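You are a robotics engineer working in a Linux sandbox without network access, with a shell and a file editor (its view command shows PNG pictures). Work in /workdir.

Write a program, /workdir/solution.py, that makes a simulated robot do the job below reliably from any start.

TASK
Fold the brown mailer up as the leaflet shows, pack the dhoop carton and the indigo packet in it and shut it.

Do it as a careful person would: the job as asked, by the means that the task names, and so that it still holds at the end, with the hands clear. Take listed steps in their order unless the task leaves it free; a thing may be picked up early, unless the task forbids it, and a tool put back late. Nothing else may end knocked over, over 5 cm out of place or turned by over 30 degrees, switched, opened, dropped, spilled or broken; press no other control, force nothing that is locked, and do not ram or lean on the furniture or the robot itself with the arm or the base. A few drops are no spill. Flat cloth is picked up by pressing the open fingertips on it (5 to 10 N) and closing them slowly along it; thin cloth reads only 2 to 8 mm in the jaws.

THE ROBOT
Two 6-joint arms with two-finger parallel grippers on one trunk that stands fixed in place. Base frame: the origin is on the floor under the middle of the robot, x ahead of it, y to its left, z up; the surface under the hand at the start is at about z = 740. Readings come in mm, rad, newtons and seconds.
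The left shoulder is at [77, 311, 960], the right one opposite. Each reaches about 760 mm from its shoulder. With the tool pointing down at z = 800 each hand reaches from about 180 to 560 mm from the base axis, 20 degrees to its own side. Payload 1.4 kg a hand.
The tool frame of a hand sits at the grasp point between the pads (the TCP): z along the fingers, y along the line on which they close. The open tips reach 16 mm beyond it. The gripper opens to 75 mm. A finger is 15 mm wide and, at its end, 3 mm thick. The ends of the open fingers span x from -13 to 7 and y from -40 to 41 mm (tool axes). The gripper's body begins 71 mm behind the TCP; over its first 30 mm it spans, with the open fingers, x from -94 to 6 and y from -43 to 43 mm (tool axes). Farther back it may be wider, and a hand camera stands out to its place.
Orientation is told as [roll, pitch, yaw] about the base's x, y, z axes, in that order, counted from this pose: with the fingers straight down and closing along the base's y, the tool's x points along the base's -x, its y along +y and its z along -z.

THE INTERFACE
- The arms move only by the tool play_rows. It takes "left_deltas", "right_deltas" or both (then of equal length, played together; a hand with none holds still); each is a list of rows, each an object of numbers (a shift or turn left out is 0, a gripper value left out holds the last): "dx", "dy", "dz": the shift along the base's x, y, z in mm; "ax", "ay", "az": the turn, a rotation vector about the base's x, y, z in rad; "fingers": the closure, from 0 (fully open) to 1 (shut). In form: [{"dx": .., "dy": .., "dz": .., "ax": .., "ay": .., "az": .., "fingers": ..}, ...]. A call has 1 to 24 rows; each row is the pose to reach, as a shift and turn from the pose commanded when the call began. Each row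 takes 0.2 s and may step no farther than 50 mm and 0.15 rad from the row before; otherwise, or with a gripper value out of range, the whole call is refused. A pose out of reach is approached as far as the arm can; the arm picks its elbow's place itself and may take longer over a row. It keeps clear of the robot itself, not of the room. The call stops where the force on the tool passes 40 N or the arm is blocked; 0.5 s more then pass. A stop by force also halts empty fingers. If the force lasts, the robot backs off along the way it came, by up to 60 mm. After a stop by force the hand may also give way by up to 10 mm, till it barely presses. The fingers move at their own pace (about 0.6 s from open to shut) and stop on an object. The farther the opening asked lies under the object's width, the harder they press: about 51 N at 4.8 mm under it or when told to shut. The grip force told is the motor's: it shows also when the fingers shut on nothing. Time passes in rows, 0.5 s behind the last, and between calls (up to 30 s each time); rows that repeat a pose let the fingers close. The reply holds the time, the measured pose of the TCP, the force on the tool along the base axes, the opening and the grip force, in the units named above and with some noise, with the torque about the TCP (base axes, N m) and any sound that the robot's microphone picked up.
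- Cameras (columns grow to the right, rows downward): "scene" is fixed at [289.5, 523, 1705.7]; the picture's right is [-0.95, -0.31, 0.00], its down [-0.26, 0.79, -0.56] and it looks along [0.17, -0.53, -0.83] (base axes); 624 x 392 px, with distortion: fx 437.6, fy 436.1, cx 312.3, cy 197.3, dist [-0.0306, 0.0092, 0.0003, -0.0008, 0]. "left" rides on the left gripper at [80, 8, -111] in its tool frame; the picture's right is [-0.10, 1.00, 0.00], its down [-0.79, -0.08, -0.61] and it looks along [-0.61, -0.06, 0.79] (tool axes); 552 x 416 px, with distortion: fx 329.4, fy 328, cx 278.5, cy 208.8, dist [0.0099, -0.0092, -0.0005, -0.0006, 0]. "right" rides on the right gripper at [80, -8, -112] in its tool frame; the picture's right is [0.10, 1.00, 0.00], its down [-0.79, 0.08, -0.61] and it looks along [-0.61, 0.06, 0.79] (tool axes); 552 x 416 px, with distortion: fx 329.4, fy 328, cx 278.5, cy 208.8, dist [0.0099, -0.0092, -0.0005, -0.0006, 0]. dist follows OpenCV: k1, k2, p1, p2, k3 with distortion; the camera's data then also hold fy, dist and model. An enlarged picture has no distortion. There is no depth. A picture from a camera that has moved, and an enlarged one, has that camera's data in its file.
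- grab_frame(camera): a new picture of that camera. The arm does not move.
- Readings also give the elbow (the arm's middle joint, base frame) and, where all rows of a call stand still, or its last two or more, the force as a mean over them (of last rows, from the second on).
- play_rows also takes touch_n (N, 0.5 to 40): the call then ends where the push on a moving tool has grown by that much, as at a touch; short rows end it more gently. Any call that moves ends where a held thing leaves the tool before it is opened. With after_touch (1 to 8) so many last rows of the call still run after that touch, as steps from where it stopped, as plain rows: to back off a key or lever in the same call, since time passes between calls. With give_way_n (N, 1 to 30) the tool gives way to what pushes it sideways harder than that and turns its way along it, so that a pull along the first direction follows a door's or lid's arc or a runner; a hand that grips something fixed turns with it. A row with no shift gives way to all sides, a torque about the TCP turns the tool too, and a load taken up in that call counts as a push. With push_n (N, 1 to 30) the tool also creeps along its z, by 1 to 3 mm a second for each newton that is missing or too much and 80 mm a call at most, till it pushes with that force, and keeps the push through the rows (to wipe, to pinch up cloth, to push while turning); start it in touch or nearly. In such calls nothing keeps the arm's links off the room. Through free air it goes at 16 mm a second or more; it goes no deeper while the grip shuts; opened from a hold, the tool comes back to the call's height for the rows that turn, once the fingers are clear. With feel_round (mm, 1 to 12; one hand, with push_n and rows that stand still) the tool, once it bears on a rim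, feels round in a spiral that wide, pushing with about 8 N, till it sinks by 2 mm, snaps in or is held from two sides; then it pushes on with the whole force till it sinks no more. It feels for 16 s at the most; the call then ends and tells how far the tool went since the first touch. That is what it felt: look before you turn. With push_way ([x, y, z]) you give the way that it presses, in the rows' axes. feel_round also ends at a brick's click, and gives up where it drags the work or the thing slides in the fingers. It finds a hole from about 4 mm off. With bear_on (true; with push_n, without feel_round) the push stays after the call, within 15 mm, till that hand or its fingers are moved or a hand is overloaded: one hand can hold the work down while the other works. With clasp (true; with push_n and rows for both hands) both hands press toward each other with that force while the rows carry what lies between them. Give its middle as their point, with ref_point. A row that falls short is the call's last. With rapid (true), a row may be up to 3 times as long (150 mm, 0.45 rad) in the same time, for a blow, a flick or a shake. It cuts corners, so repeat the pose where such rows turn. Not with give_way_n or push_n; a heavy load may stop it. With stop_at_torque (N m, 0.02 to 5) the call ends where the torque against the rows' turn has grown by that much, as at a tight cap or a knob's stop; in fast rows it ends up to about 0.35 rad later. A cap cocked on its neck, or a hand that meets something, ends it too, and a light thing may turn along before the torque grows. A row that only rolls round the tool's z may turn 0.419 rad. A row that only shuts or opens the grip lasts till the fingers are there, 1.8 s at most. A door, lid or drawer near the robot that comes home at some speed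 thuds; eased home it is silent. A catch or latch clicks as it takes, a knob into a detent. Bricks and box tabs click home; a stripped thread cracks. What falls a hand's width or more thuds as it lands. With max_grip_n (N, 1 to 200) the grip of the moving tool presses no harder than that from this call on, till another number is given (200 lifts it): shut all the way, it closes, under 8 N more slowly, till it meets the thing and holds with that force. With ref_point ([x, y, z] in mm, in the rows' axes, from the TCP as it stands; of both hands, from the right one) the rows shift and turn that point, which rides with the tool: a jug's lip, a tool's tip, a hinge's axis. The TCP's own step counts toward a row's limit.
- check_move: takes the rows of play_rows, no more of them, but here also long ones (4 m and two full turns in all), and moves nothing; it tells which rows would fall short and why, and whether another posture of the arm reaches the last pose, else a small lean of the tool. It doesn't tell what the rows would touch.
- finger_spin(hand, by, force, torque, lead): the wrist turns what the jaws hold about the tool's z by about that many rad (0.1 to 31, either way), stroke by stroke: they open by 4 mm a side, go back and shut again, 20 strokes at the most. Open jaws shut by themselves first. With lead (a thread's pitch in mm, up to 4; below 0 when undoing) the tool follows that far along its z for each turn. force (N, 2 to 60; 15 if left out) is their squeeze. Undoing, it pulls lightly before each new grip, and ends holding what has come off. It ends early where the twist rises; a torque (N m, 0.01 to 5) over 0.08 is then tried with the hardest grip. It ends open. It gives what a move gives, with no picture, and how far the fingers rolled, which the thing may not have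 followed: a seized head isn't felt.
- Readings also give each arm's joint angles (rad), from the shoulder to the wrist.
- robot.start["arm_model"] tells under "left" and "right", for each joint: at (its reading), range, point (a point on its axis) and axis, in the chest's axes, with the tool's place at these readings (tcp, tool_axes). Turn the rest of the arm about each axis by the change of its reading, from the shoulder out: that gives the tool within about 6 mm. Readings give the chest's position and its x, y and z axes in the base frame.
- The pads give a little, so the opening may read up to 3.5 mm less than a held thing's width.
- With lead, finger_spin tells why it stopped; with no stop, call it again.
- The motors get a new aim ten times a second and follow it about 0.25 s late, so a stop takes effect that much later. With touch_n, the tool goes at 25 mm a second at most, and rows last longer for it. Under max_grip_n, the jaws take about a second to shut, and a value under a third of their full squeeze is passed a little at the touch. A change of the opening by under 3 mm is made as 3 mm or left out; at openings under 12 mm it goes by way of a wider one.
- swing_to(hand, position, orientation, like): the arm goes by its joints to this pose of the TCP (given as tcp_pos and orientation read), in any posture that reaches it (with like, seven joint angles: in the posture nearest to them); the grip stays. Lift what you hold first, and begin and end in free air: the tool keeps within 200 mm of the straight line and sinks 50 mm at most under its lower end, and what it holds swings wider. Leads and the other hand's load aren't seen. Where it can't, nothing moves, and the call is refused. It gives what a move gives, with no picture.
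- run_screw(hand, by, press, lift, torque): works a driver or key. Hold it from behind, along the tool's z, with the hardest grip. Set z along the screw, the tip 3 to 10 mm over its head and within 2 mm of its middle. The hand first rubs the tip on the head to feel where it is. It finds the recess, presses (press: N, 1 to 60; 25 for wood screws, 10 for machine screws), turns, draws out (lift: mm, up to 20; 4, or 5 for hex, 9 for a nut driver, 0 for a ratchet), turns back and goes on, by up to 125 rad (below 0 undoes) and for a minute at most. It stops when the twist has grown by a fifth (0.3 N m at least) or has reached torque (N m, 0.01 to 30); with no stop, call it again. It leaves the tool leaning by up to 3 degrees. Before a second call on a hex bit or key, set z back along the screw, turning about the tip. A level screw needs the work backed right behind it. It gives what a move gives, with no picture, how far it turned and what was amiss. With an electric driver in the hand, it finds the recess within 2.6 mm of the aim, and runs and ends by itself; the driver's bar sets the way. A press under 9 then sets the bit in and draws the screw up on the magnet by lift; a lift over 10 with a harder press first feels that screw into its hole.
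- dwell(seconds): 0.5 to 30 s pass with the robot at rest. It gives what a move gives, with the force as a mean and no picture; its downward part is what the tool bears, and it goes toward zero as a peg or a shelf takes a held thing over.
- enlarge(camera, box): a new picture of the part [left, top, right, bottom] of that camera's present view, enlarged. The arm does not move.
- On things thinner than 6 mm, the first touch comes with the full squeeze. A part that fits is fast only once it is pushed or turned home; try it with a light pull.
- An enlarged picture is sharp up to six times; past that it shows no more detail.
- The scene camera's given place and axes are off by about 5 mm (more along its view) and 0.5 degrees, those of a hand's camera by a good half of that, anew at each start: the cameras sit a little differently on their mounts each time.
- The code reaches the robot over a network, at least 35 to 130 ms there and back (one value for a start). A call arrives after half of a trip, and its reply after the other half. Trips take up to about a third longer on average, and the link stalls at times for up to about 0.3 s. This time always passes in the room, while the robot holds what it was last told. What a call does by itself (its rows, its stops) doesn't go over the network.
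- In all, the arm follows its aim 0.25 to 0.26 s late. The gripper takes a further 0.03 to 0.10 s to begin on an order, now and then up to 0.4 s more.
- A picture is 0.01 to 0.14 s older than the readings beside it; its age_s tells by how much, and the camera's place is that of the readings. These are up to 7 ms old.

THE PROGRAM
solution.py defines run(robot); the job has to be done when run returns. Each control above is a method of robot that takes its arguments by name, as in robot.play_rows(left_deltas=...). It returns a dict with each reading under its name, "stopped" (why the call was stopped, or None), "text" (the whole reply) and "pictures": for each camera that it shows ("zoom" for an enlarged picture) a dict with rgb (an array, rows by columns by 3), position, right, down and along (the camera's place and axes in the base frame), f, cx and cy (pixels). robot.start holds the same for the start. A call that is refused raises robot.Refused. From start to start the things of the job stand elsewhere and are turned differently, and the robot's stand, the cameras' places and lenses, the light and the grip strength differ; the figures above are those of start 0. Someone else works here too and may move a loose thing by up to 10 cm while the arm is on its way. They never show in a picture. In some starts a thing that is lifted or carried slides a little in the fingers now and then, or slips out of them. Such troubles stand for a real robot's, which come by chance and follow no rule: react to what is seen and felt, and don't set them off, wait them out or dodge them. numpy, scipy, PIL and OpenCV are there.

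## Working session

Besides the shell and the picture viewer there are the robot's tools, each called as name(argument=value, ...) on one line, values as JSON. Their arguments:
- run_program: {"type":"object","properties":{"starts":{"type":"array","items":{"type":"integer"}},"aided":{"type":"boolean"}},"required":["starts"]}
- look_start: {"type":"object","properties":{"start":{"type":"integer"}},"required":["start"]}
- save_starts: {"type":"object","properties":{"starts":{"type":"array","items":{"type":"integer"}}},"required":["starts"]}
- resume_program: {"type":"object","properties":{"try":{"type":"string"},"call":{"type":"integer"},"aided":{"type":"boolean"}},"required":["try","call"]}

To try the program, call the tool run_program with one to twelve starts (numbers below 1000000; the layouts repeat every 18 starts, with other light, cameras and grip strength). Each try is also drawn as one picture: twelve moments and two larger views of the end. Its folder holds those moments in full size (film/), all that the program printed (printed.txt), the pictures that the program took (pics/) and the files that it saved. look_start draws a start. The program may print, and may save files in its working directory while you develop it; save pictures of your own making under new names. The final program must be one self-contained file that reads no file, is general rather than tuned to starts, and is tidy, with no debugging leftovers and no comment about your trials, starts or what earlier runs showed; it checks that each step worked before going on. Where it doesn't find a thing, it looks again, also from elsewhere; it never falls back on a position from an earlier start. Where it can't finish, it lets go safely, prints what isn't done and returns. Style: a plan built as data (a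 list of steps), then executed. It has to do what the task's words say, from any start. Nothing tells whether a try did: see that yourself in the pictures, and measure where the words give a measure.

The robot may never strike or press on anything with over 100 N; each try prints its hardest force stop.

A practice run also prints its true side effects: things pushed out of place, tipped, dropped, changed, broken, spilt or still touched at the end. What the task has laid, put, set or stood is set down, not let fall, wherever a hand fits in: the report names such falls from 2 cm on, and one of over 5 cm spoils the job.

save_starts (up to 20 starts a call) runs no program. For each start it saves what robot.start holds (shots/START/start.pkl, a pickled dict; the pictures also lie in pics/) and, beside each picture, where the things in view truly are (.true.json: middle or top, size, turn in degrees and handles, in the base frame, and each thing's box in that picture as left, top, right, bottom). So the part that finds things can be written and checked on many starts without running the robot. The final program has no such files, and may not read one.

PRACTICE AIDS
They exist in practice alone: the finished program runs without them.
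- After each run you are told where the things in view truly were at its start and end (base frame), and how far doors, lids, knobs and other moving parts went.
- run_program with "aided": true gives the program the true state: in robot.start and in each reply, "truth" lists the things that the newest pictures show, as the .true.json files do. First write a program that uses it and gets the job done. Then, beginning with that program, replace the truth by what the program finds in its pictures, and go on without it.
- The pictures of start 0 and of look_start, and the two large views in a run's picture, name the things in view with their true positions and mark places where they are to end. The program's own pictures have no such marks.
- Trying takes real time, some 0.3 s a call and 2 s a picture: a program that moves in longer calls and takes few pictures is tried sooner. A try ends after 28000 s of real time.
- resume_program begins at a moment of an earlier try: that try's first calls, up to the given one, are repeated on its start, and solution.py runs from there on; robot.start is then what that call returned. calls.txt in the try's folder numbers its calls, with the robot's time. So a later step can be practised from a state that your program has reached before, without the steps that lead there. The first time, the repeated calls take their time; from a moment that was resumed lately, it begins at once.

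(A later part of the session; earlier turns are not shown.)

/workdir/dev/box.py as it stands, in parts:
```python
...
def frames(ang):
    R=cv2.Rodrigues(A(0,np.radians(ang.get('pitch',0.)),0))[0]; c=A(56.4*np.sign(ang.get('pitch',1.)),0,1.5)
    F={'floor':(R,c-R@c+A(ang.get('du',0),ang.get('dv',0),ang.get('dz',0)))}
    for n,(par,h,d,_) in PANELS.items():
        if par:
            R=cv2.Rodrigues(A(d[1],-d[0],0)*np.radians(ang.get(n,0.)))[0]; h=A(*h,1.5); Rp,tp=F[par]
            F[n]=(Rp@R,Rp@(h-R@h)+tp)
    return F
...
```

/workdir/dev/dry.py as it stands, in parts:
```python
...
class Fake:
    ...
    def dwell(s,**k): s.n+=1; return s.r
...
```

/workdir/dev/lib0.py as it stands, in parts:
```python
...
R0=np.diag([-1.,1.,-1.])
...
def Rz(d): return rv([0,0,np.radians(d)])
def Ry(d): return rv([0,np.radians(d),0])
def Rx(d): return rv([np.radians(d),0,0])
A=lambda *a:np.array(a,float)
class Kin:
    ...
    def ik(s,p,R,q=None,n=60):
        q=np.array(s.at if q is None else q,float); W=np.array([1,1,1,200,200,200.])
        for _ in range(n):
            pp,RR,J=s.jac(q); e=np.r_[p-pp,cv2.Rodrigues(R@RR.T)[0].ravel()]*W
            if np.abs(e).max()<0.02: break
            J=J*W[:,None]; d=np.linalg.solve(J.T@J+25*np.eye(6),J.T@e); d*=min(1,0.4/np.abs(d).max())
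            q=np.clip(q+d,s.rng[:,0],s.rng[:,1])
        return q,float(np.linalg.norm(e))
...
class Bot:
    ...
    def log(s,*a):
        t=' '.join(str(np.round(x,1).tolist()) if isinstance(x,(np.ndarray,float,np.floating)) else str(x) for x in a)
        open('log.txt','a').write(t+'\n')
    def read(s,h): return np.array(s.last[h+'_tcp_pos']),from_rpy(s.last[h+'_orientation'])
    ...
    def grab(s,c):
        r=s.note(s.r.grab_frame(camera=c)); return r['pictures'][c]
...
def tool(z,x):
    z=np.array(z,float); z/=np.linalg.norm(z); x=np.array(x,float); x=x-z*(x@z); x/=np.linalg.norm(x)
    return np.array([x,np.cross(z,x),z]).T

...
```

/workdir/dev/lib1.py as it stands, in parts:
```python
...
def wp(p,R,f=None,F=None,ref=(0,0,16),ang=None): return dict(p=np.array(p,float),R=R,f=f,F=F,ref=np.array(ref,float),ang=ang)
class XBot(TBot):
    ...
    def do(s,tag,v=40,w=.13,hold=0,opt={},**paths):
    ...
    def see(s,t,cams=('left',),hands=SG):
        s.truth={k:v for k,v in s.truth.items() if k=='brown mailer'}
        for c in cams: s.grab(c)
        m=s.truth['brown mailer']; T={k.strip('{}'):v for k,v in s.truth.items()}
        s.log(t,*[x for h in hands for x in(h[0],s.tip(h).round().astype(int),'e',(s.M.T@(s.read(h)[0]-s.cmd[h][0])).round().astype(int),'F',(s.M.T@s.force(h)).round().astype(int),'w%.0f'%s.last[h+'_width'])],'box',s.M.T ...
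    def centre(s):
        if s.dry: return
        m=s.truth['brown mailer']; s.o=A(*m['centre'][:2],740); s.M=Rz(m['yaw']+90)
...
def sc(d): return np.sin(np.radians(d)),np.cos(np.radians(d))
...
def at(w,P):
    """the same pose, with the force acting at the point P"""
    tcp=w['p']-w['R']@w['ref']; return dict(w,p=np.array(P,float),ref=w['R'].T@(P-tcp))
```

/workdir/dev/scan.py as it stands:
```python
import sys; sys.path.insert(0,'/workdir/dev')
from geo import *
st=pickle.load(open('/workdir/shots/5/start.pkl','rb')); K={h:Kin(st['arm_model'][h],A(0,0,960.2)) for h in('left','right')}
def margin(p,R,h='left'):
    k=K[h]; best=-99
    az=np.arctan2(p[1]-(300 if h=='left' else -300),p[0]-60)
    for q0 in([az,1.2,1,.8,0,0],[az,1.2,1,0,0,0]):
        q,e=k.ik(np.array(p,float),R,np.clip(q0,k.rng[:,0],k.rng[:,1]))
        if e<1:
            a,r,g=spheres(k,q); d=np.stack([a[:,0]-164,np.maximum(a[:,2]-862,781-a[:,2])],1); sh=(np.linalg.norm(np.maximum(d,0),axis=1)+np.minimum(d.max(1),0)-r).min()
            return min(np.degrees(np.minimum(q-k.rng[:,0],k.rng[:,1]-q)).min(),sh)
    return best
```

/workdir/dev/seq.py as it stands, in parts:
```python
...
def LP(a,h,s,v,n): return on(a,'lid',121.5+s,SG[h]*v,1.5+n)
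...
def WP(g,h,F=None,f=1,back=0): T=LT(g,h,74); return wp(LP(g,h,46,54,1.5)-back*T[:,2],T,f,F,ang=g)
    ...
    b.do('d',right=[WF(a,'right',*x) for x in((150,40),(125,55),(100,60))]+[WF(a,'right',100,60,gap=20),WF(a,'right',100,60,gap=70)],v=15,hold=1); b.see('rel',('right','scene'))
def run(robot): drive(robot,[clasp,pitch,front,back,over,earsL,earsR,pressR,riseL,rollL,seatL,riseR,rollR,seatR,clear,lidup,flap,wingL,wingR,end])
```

```bash
cd /workdir && ./lg | sed -E 's/ (l|r)(fe|be|o|t|i)=[-0-9]+//g' | cut -c1-210
```

```text
/workdir/runs/049_start5
== lidup
at r [97, -81, 118] e [1, 3, -5] F [2, -2, -1] w59 box [0.0, 0.0, 1.0] -88.0 0 F=89 B=89 L=-40 lw=-1
grip r [88, -80, 133] e [0, 4, 5] F [0, 0, 1] w2 box [1.1, 2.0, 4.0] -89.0 1 F=89 B=90 L=-27 lw=-1
up r [51, -83, 137] e [0, 2, 8] F [1, 0, 2] w2 box [-1.0, -1.0, 4.0] -89.0 1 F=89 B=91 L=2 lw=-1
== flap
at l [64, 28, 209] e [-1, 3, -3] F [-4, 1, -1] w55 r [51, -83, 137] e [0, 2, 8] F [0, 0, 1] w2 box [-1.0, -1.0, 4.0] -89.0 1 F=89 B=91 L=2 lw=-1
s l [31, 28, 201] e [31, -2, 23] F [6, 1, 4] w55 r [21, 24, 206] e [-10, 3, -6] F [-1, -2, -5] w2 box [-6.1, -2.8, 3.0] -86.0 1 F=89 B=91 L=4 T=21 lw=-1 rw=3
s l [51, 34, 162] e [18, 0, 17] F [6, 0, 4] w51 r [8, 26, 164] e [-1, -3, -7] F [-2, -1, -1] w2 box [-10.1, -2.6, 1.0] -86.0 0 F=89 B=91 L=3 T=18 lw=-1 rw=3
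s l [57, 31, 152] e [12, 5, 10] F [0, 3, 2] w24 r [28, 27, 148] e [-4, 2, 5] F [-2, 0, 1] w2 box [-11.1, -2.6, 2.0] -87.0 0 F=89 B=91 L=2 T=16 lw=-1 rw=2
pinch l [63, 29, 151] e [15, 4, 10] F [2, 2, 2] w0 r [38, 27, 145] e [-6, 4, 6] F [-3, 0, 0] w2 box [-10.1, -2.6, 2.0] -87.0 0 F=89 B=91 L=3 T=19 lw=-1 rw=2
rel l [7, 161, 194] e [-1, 1, -5] F [0, -1, -1] w60 r [33, 30, 146] e [-10, 6, 6] F [-2, 0, 1] w2 box [-16.0, 0.6, 2.0] -87.0 0 F=89 B=91 L=1 T=9 lw=-1 rw=2
== wingL
at l [71, 117, 113] e [-1, 0, -1] F [5, 3, -2] w55 r [34, 29, 146] e [-10, 6, 6] F [-3, 1, 1] w2 box [-15.0, 0.5, 2.0] -87.0 0 F=89 B=91 L=1 T=9 lw=-1 rw=1
s l [24, 108, 108] e [9, 8, -4] F [6, 5, -3] w55 r [29, 110, 118] e [-9, 2, 2] F [0, -2, 0] w2 box [-3.2, -4.9, 2.0] -87.0 1 F=89 B=91 L=3 T=9 lw=40 rw=2
s l [23, 68, 110] e [-6, 5, -6] F [-1, 3, 0] w52 r [19, 68, 118] e [7, -5, 3] F [1, -1, 0] w2 box [1.9, -4.1, 3.0] -89.0 1 F=89 B=91 L=2 T=9 lw=114
s l [40, 56, 110] e [-5, 5, -4] F [-3, 3, 1] w24 r [43, 49, 117] e [6, -3, 4] F [3, -1, 0] w2 box [6.8, -7.2, 2.0] -90.0 0 F=89 B=91 L=3 T=9 lw=141
pinch l [53, 56, 111] e [0, 2, -1] F [0, 2, 0] w4 r [43, 49, 117] e [6, -3, 4] F [1, -2, 1] w2 box [4.7, -9.2, 2.0] -88.0 1 F=89 B=91 L=3 T=9 lw=172 rw=1
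== wingR
free l [53, 56, 111] e [0, 2, -1] F [0, 1, 0] w4 r [50, -171, 156] e [-1, 0, -1] F [-4, 3, 1] w37 box [6.6, -11.2, 3.0] -86.0 1 F=89 B=91 L=3 T=9 lw=172 rw=2
at l [53, 56, 111] e [0, 2, -1] F [0, 2, 0] w4 r [73, -120, 110] e [1, -3, -3] F [3, -3, -2] w55 box [6.6, -11.2, 3.0] -86.0 1 F=90 B=91 L=3 T=9 lw=172 rw=4
s l [27, -108, 111] e [-13, 0, -4] F [-1, 3, 0] w4 r [28, -106, 109] e [11, -7, -3] F [4, -3, -1] w55 box [-0.5, -13.0, 3.0] -88.0 1 F=90 B=91 L=2 T=9 lw=172 rw=63
s l [16, -68, 112] e [3, 5, -2] F [2, 2, 0] w4 r [27, -66, 111] e [-1, -4, -4] F [-5, 0, -2] w52 box [-0.5, -15.0, 4.0] -87.0 1 F=90 B=91 L=1 T=9 lw=172 rw=134
s l [39, -48, 112] e [3, 4, 0] F [0, 2, 0] w4 r [43, -54, 112] e [-3, -3, -1] F [-2, -2, 2] w24 box [6.5, -13.2, 3.0] -84.0 1 F=90 B=91 L=1 T=9 lw=172 rw=151
pinch l [37, -49, 112] e [2, 3, 0] F [0, 1, 0] w4 r [57, -55, 114] e [4, -1, 2] F [1, -1, 0] w8 box [3.6, -12.1, 3.0] -87.0 1 F=90 B=91 L=2 T=9 lw=172 rw=172
rel l [37, -49, 112] e [2, 3, -1] F [0, 0, -1] w4 r [5, -147, 109] e [-2, 1, 0] F [-1, 2, 1] w60 box [3.5, -13.1, 3.0] -86.0 1 F=90 B=91 L=2 T=9 lw=172 rw=103
== end
305 440.9 s grab_frame
```

```bash
cd /workdir
cat > /tmp/s.py <<'E'
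import sys; sys.path.insert(0,'/workdir/dev')
from scan import *
SG={'left':1,'right':-1}
def ori(h,lean=0,fwd=0,yaw=0,spin=0):
    s=SG[h]; return Rz(s*yaw)@Ry(-fwd)@Rx(-s*lean)@Rz(s*spin)@R0
for X,Y in ((390,0),(420,0),(390,-40)):
  for yaw in(0,15,30):
    M=Rz(yaw)
    for al in(60,74):
        row=[]
        for ps in(90,105,120,135,150,160):
            R,t=frames({'back wall':90,'lid':ps-90})['lid']; a=np.radians(al)
            T=R@tool((-np.cos(a),-np.sin(a),0),(-1,0,0)); p=R@A(121.5+50,70,1.5)+t
            row.append(margin(M@p+A(X,Y,740),M@T))
        print(X,Y,yaw,al,np.round(row).astype(int),end=' | ')
    print([[int(margin(M@A(-55,-20,110)+A(X,Y,740),M@ori('right',l,f),'right')) for f in(25,45,60)] for l in(0,25)])
E
python3 /tmp/s.py
```

```text
390 0 0 60 [ 31  36  38  27   4 -99] | 390 0 0 74 [ 18  21  24  22 -99 -99] | [[55, 18, 12], [48, 23, 22]]
390 0 15 60 [ 40  37  26  19 -99 -99] | 390 0 15 74 [ 30  31  19   1 -99 -99] | [[61, 29, 24], [51, 33, 21]]
390 0 30 60 [ 34  26  20  16 -99 -99] | 390 0 30 74 [ 25  19   6 -99 -99 -99] | [[61, 39, 24], [59, 38, 24]]
420 0 0 60 [ 31  35  40  34  11 -99] | 420 0 0 74 [ 17  20  23  26   7 -99] | [[54, 46, 41], [54, 38, 28]]
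420 0 15 60 [ 40  44  33  24 -99 -99] | 420 0 15 74 [ 29  35  25   7 -99 -99] | [[60, 47, 34], [58, 38, 26]]
420 0 30 60 [ 41  33  26  19 -99 -99] | 420 0 30 74 [ 32  23  11 -99 -99 -99] | [[63, 44, 29], [62, 44, 31]]
390 -40 0 60 [ 34  40  41  31   6 -99] | 390 -40 0 74 [ 22  26  30  19 -99 -99] | [[59, 18, 12], [42, 23, 16]]
390 -40 15 60 [ 45  40  31  22 -99 -99] | 390 -40 15 74 [ 35  32  19   3 -99 -99] | [[55, 29, 22], [47, 28, 15]]
390 -40 30 60 [ 38  31  26  21   2 -99] | 390 -40 30 74 [ 27  19   9 -99 -99 -99] | [[54, 32, 18], [55, 34, 21]]
```

```bash
cd /workdir && cat > /tmp/s.py <<'E'
import sys; sys.path.insert(0,'/workdir/dev')
from scan import *
np.set_printoptions(suppress=True,linewidth=200)
k=K['left']; print(np.degrees(k.rng).round().T)
for X,Y in ((390,0),(440,0)):
  for xs,al in((-1,74),(-1,55),(1,55),(1,35),(1,20)):
    q=A(-.3,1.2,1,.8,0,0); print(X,xs,al,end=' ')
    for ps in(90,120,140,150,160):
            R,t=frames({'back wall':90,'lid':ps-90})['lid']; a=np.radians(al)
            T=R@tool((-np.cos(a),-np.sin(a),0),(xs*np.sin(a),-xs*np.cos(a),0)); p=R@A(121.5+60,70,1.5)+t+A(X,Y,740)
            q,e=k.ik(p,T,q); print(np.degrees(q[[0,3,4,5]]).round().astype(int),'!' if e>1 else '',end=' ')
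    print()
E
python3 /tmp/s.py
```

```text
[[-148.  -88.    2.  -88.    2. -118.]
 [ 173.  118.  175.   88.  178.  118.]]
390 -1 74 [ 12  -1  20 -52]  [ 15 -43  27 -60]  [ 17 -74  31 -69]  [ 18 -88  33 -74] ! [ 18 -88  34 -79] ! 
390 -1 55 [ 17  25  38 -62]  [ 22 -23  50 -64]  [ 26 -60  57 -70]  [ 28 -82  61 -74]  [ 30 -88  64 -79] ! 
390 1 55 [ 10  21  36 107]  [ 12 -26  42 105]  [ 13 -60  46 102]  [ 14 -77  47  99]  [ 14 -88  48  96] ! 
390 1 35 [ 14  36  56 107]  [ 18 -13  65 107]  [ 21 -52  72 104]  [ 22 -75  75 101]  [ 24 -88  77  98] ! 
390 1 20 [ 19  47  71 110]  [ 25  -2  83 111]  [ 30 -42  93 109]  [ 32 -67  98 105]  [ 34 -88 102 101] ! 
440 -1 74 [ 11   9  19 -56]  [ 13 -34  25 -63]  [ 14 -63  28 -71]  [ 15 -78  30 -75]  [ 15 -88  31 -80] ! 
440 -1 55 [ 15  34  38 -65]  [ 19 -16  47 -67]  [ 22 -52  54 -72]  [ 24 -72  57 -76]  [ 25 -88  59 -80] ! 
440 1 55 [  9  30  36 105]  [ 10 -18  41 104]  [ 11 -50  44 100]  [ 12 -66  45  98]  [ 12 -82  46  96]  
440 1 35 [ 13  44  56 105]  [ 16  -7  64 105]  [ 18 -45  69 102]  [ 19 -65  72 100]  [ 20 -85  74  97]  
440 1 20 [ 17  55  71 108]  [ 21   2  82 109]  [ 25 -37  90 106]  [ 27 -60  93 103]  [ 28 -83  96  99]  
```

```bash
cd /workdir && python3 - <<'E'
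s=open('dev/seq.py').read()
j=s.index("def run(robot)")
s=s[:j]+'''def GF(a,L,T,r,F,fwd,gap=0,v=25):
    g=a(L=L,T=T); s,c=sc(T); d=5+gap
    return wp(LP(g,'right',109.3+r*c+d*s,v,r*s-d*c),ori('right',25,fwd),1,F*frames(g)['tuck flap'][0][:,2],ang=g)
def shut(b,a):
    b.ang.update({'tuck flap':9,'right lid wing':103,'back wall':90}); b.grab('scene'); w=WP(a(),'left'); o,M=b.o,b.M; b.centre()
    if not b.dry: b.log('pinch',b.M.T@(o+M@w['p']-b.o)-w['p'])
    b.o=A(440,-10,740); b.M=Rz(0)
    b.do('a',left=[WP(a(L=L),'left',(0,0,-2)) for L in(15,30)],right=[wp((0,-200,200),ori('right',40,10),1),wp((-20,-130,250),ori('right',25,15),1)],hold=1,v=25); b.see('30',('scene',))
    b.do('b',right=[GF(a,30,9,46,0,15,gap=25),GF(a,30,9,46,0,15,gap=6)],hold=1); b.see('at',('right','scene'))
    for P in(((30,15,46,4,15),(30,35,46,6.5,20)),((30,60,44,6,28),(30,85,42,5.5,36)),((30,105,40,5,42),(30,120,38,5,45)),((40,118,36,4,50),(50,118,34,4,55)),((58,116,32,4,58),(66,114,30,4,60))):
        W=[GF(a,*x) for x in P]; b.do('c',right=W,left=[at(WP(w['ang'],'left',A(0,0,-2)-.8*w['F']),w['p']) for w in W],v=12,hold=1); b.see('s',('scene',))
    b.see('in',('left','right'))
def home(b,a):
    TP=lambda L,F=0,gap=0,fwd=30:wp(LP(g:=a(L=L),'right',92,25,-2-gap),ori('right',15,fwd),1,(0,0,-F),ang=g)
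    b.do('d',right=[GF(a,66,100,28,0,60,gap=15),GF(a,66,100,-25,0,45,gap=20),TP(66,0,20),TP(66,2)],left=[WP(a(),'left',(0,0,-2))]*4,v=15,hold=1); b.see('top',('scene',))
    b.do('e',left=[WP(a(),'left',f=.8)],hold=1); b.do('e',left=[WP(a(),'left',f=.8,back=70),wp((0,220,150),ori('left',50,20),.8)],v=12,hold=1); b.see('out',('left','scene'))
    for L,F in((75,3),(82,4),(88,5),(90,10),(90,20)): b.do('f',right=[TP(L,F)],v=6,hold=1); b.see('p',('scene',),['right'])
    b.do('g',right=[TP(90,0,5),TP(90,0,80)],v=20,hold=5); b.see('off',('left','right','scene')); b.r.dwell(seconds=20); b.see('later',('scene',))
'''+s[j:]
s=s.replace("wingR,end","wingR,shut,home,end")
open('dev/seq.py','w').write(s)
E
./mk seq runs/049:shut 2>&1 | cut -c1-150 | uniq -c -f2
```

```text
      1 resume runs/049_start5 305
      2 == shut
      1   e0 l fing-/left wall top -1, fing-/left outer wall 2
      1 call 21 e0 arms 95 ik 0 body 99 lim 2 (0, 0) lj4
      1 call 22 e1 arms 104 ik 0 body 84 lim 1 (0, 0) lj4
      2 == end
```

```bash
cd /workdir && ls dev runs | head -120
```

```text
dev:
arm.py
blank.py
box.py
cal.py
cal2.py
dry.py
e1.py
e10.py
e11.py
e12.py
e13.py
e14.py
e15.py
e16.py
e17.py
e18.py
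e19.py
e2.py
e3.py
e4.py
e5.py
e6.py
e7.py
e8.py
e9.py
fitcol.py
g.py
geo.py
lib0.py
lib1.py
mont.py
probe_arm.pkl
probe_body.pkl
rect.py
scan.py
seq.py

runs:
002_start17
003_start17
004_start0
005_start13
005_start5
005_start7
006_start5
007_start5
008_start5
009_start5
010_start5
011_start8
012_start5
013_start5
014_start5
015_start5
016_start5
017_start5
018_start5
019_start5
020_start5
021_start5
022_start5
023_start5
024_start5
025_start5
026_start5
027_start5
028_start5
029_start5
030_start5
031_start5
032_start5
033_start5
034_start5
035_start5
036_start5
037_start5
038_start5
039_start5
040_start7
041_start5
042_start5
043_start5
044_start5
045_start5
046_start5
047_start5
048_start5
049_start5
```

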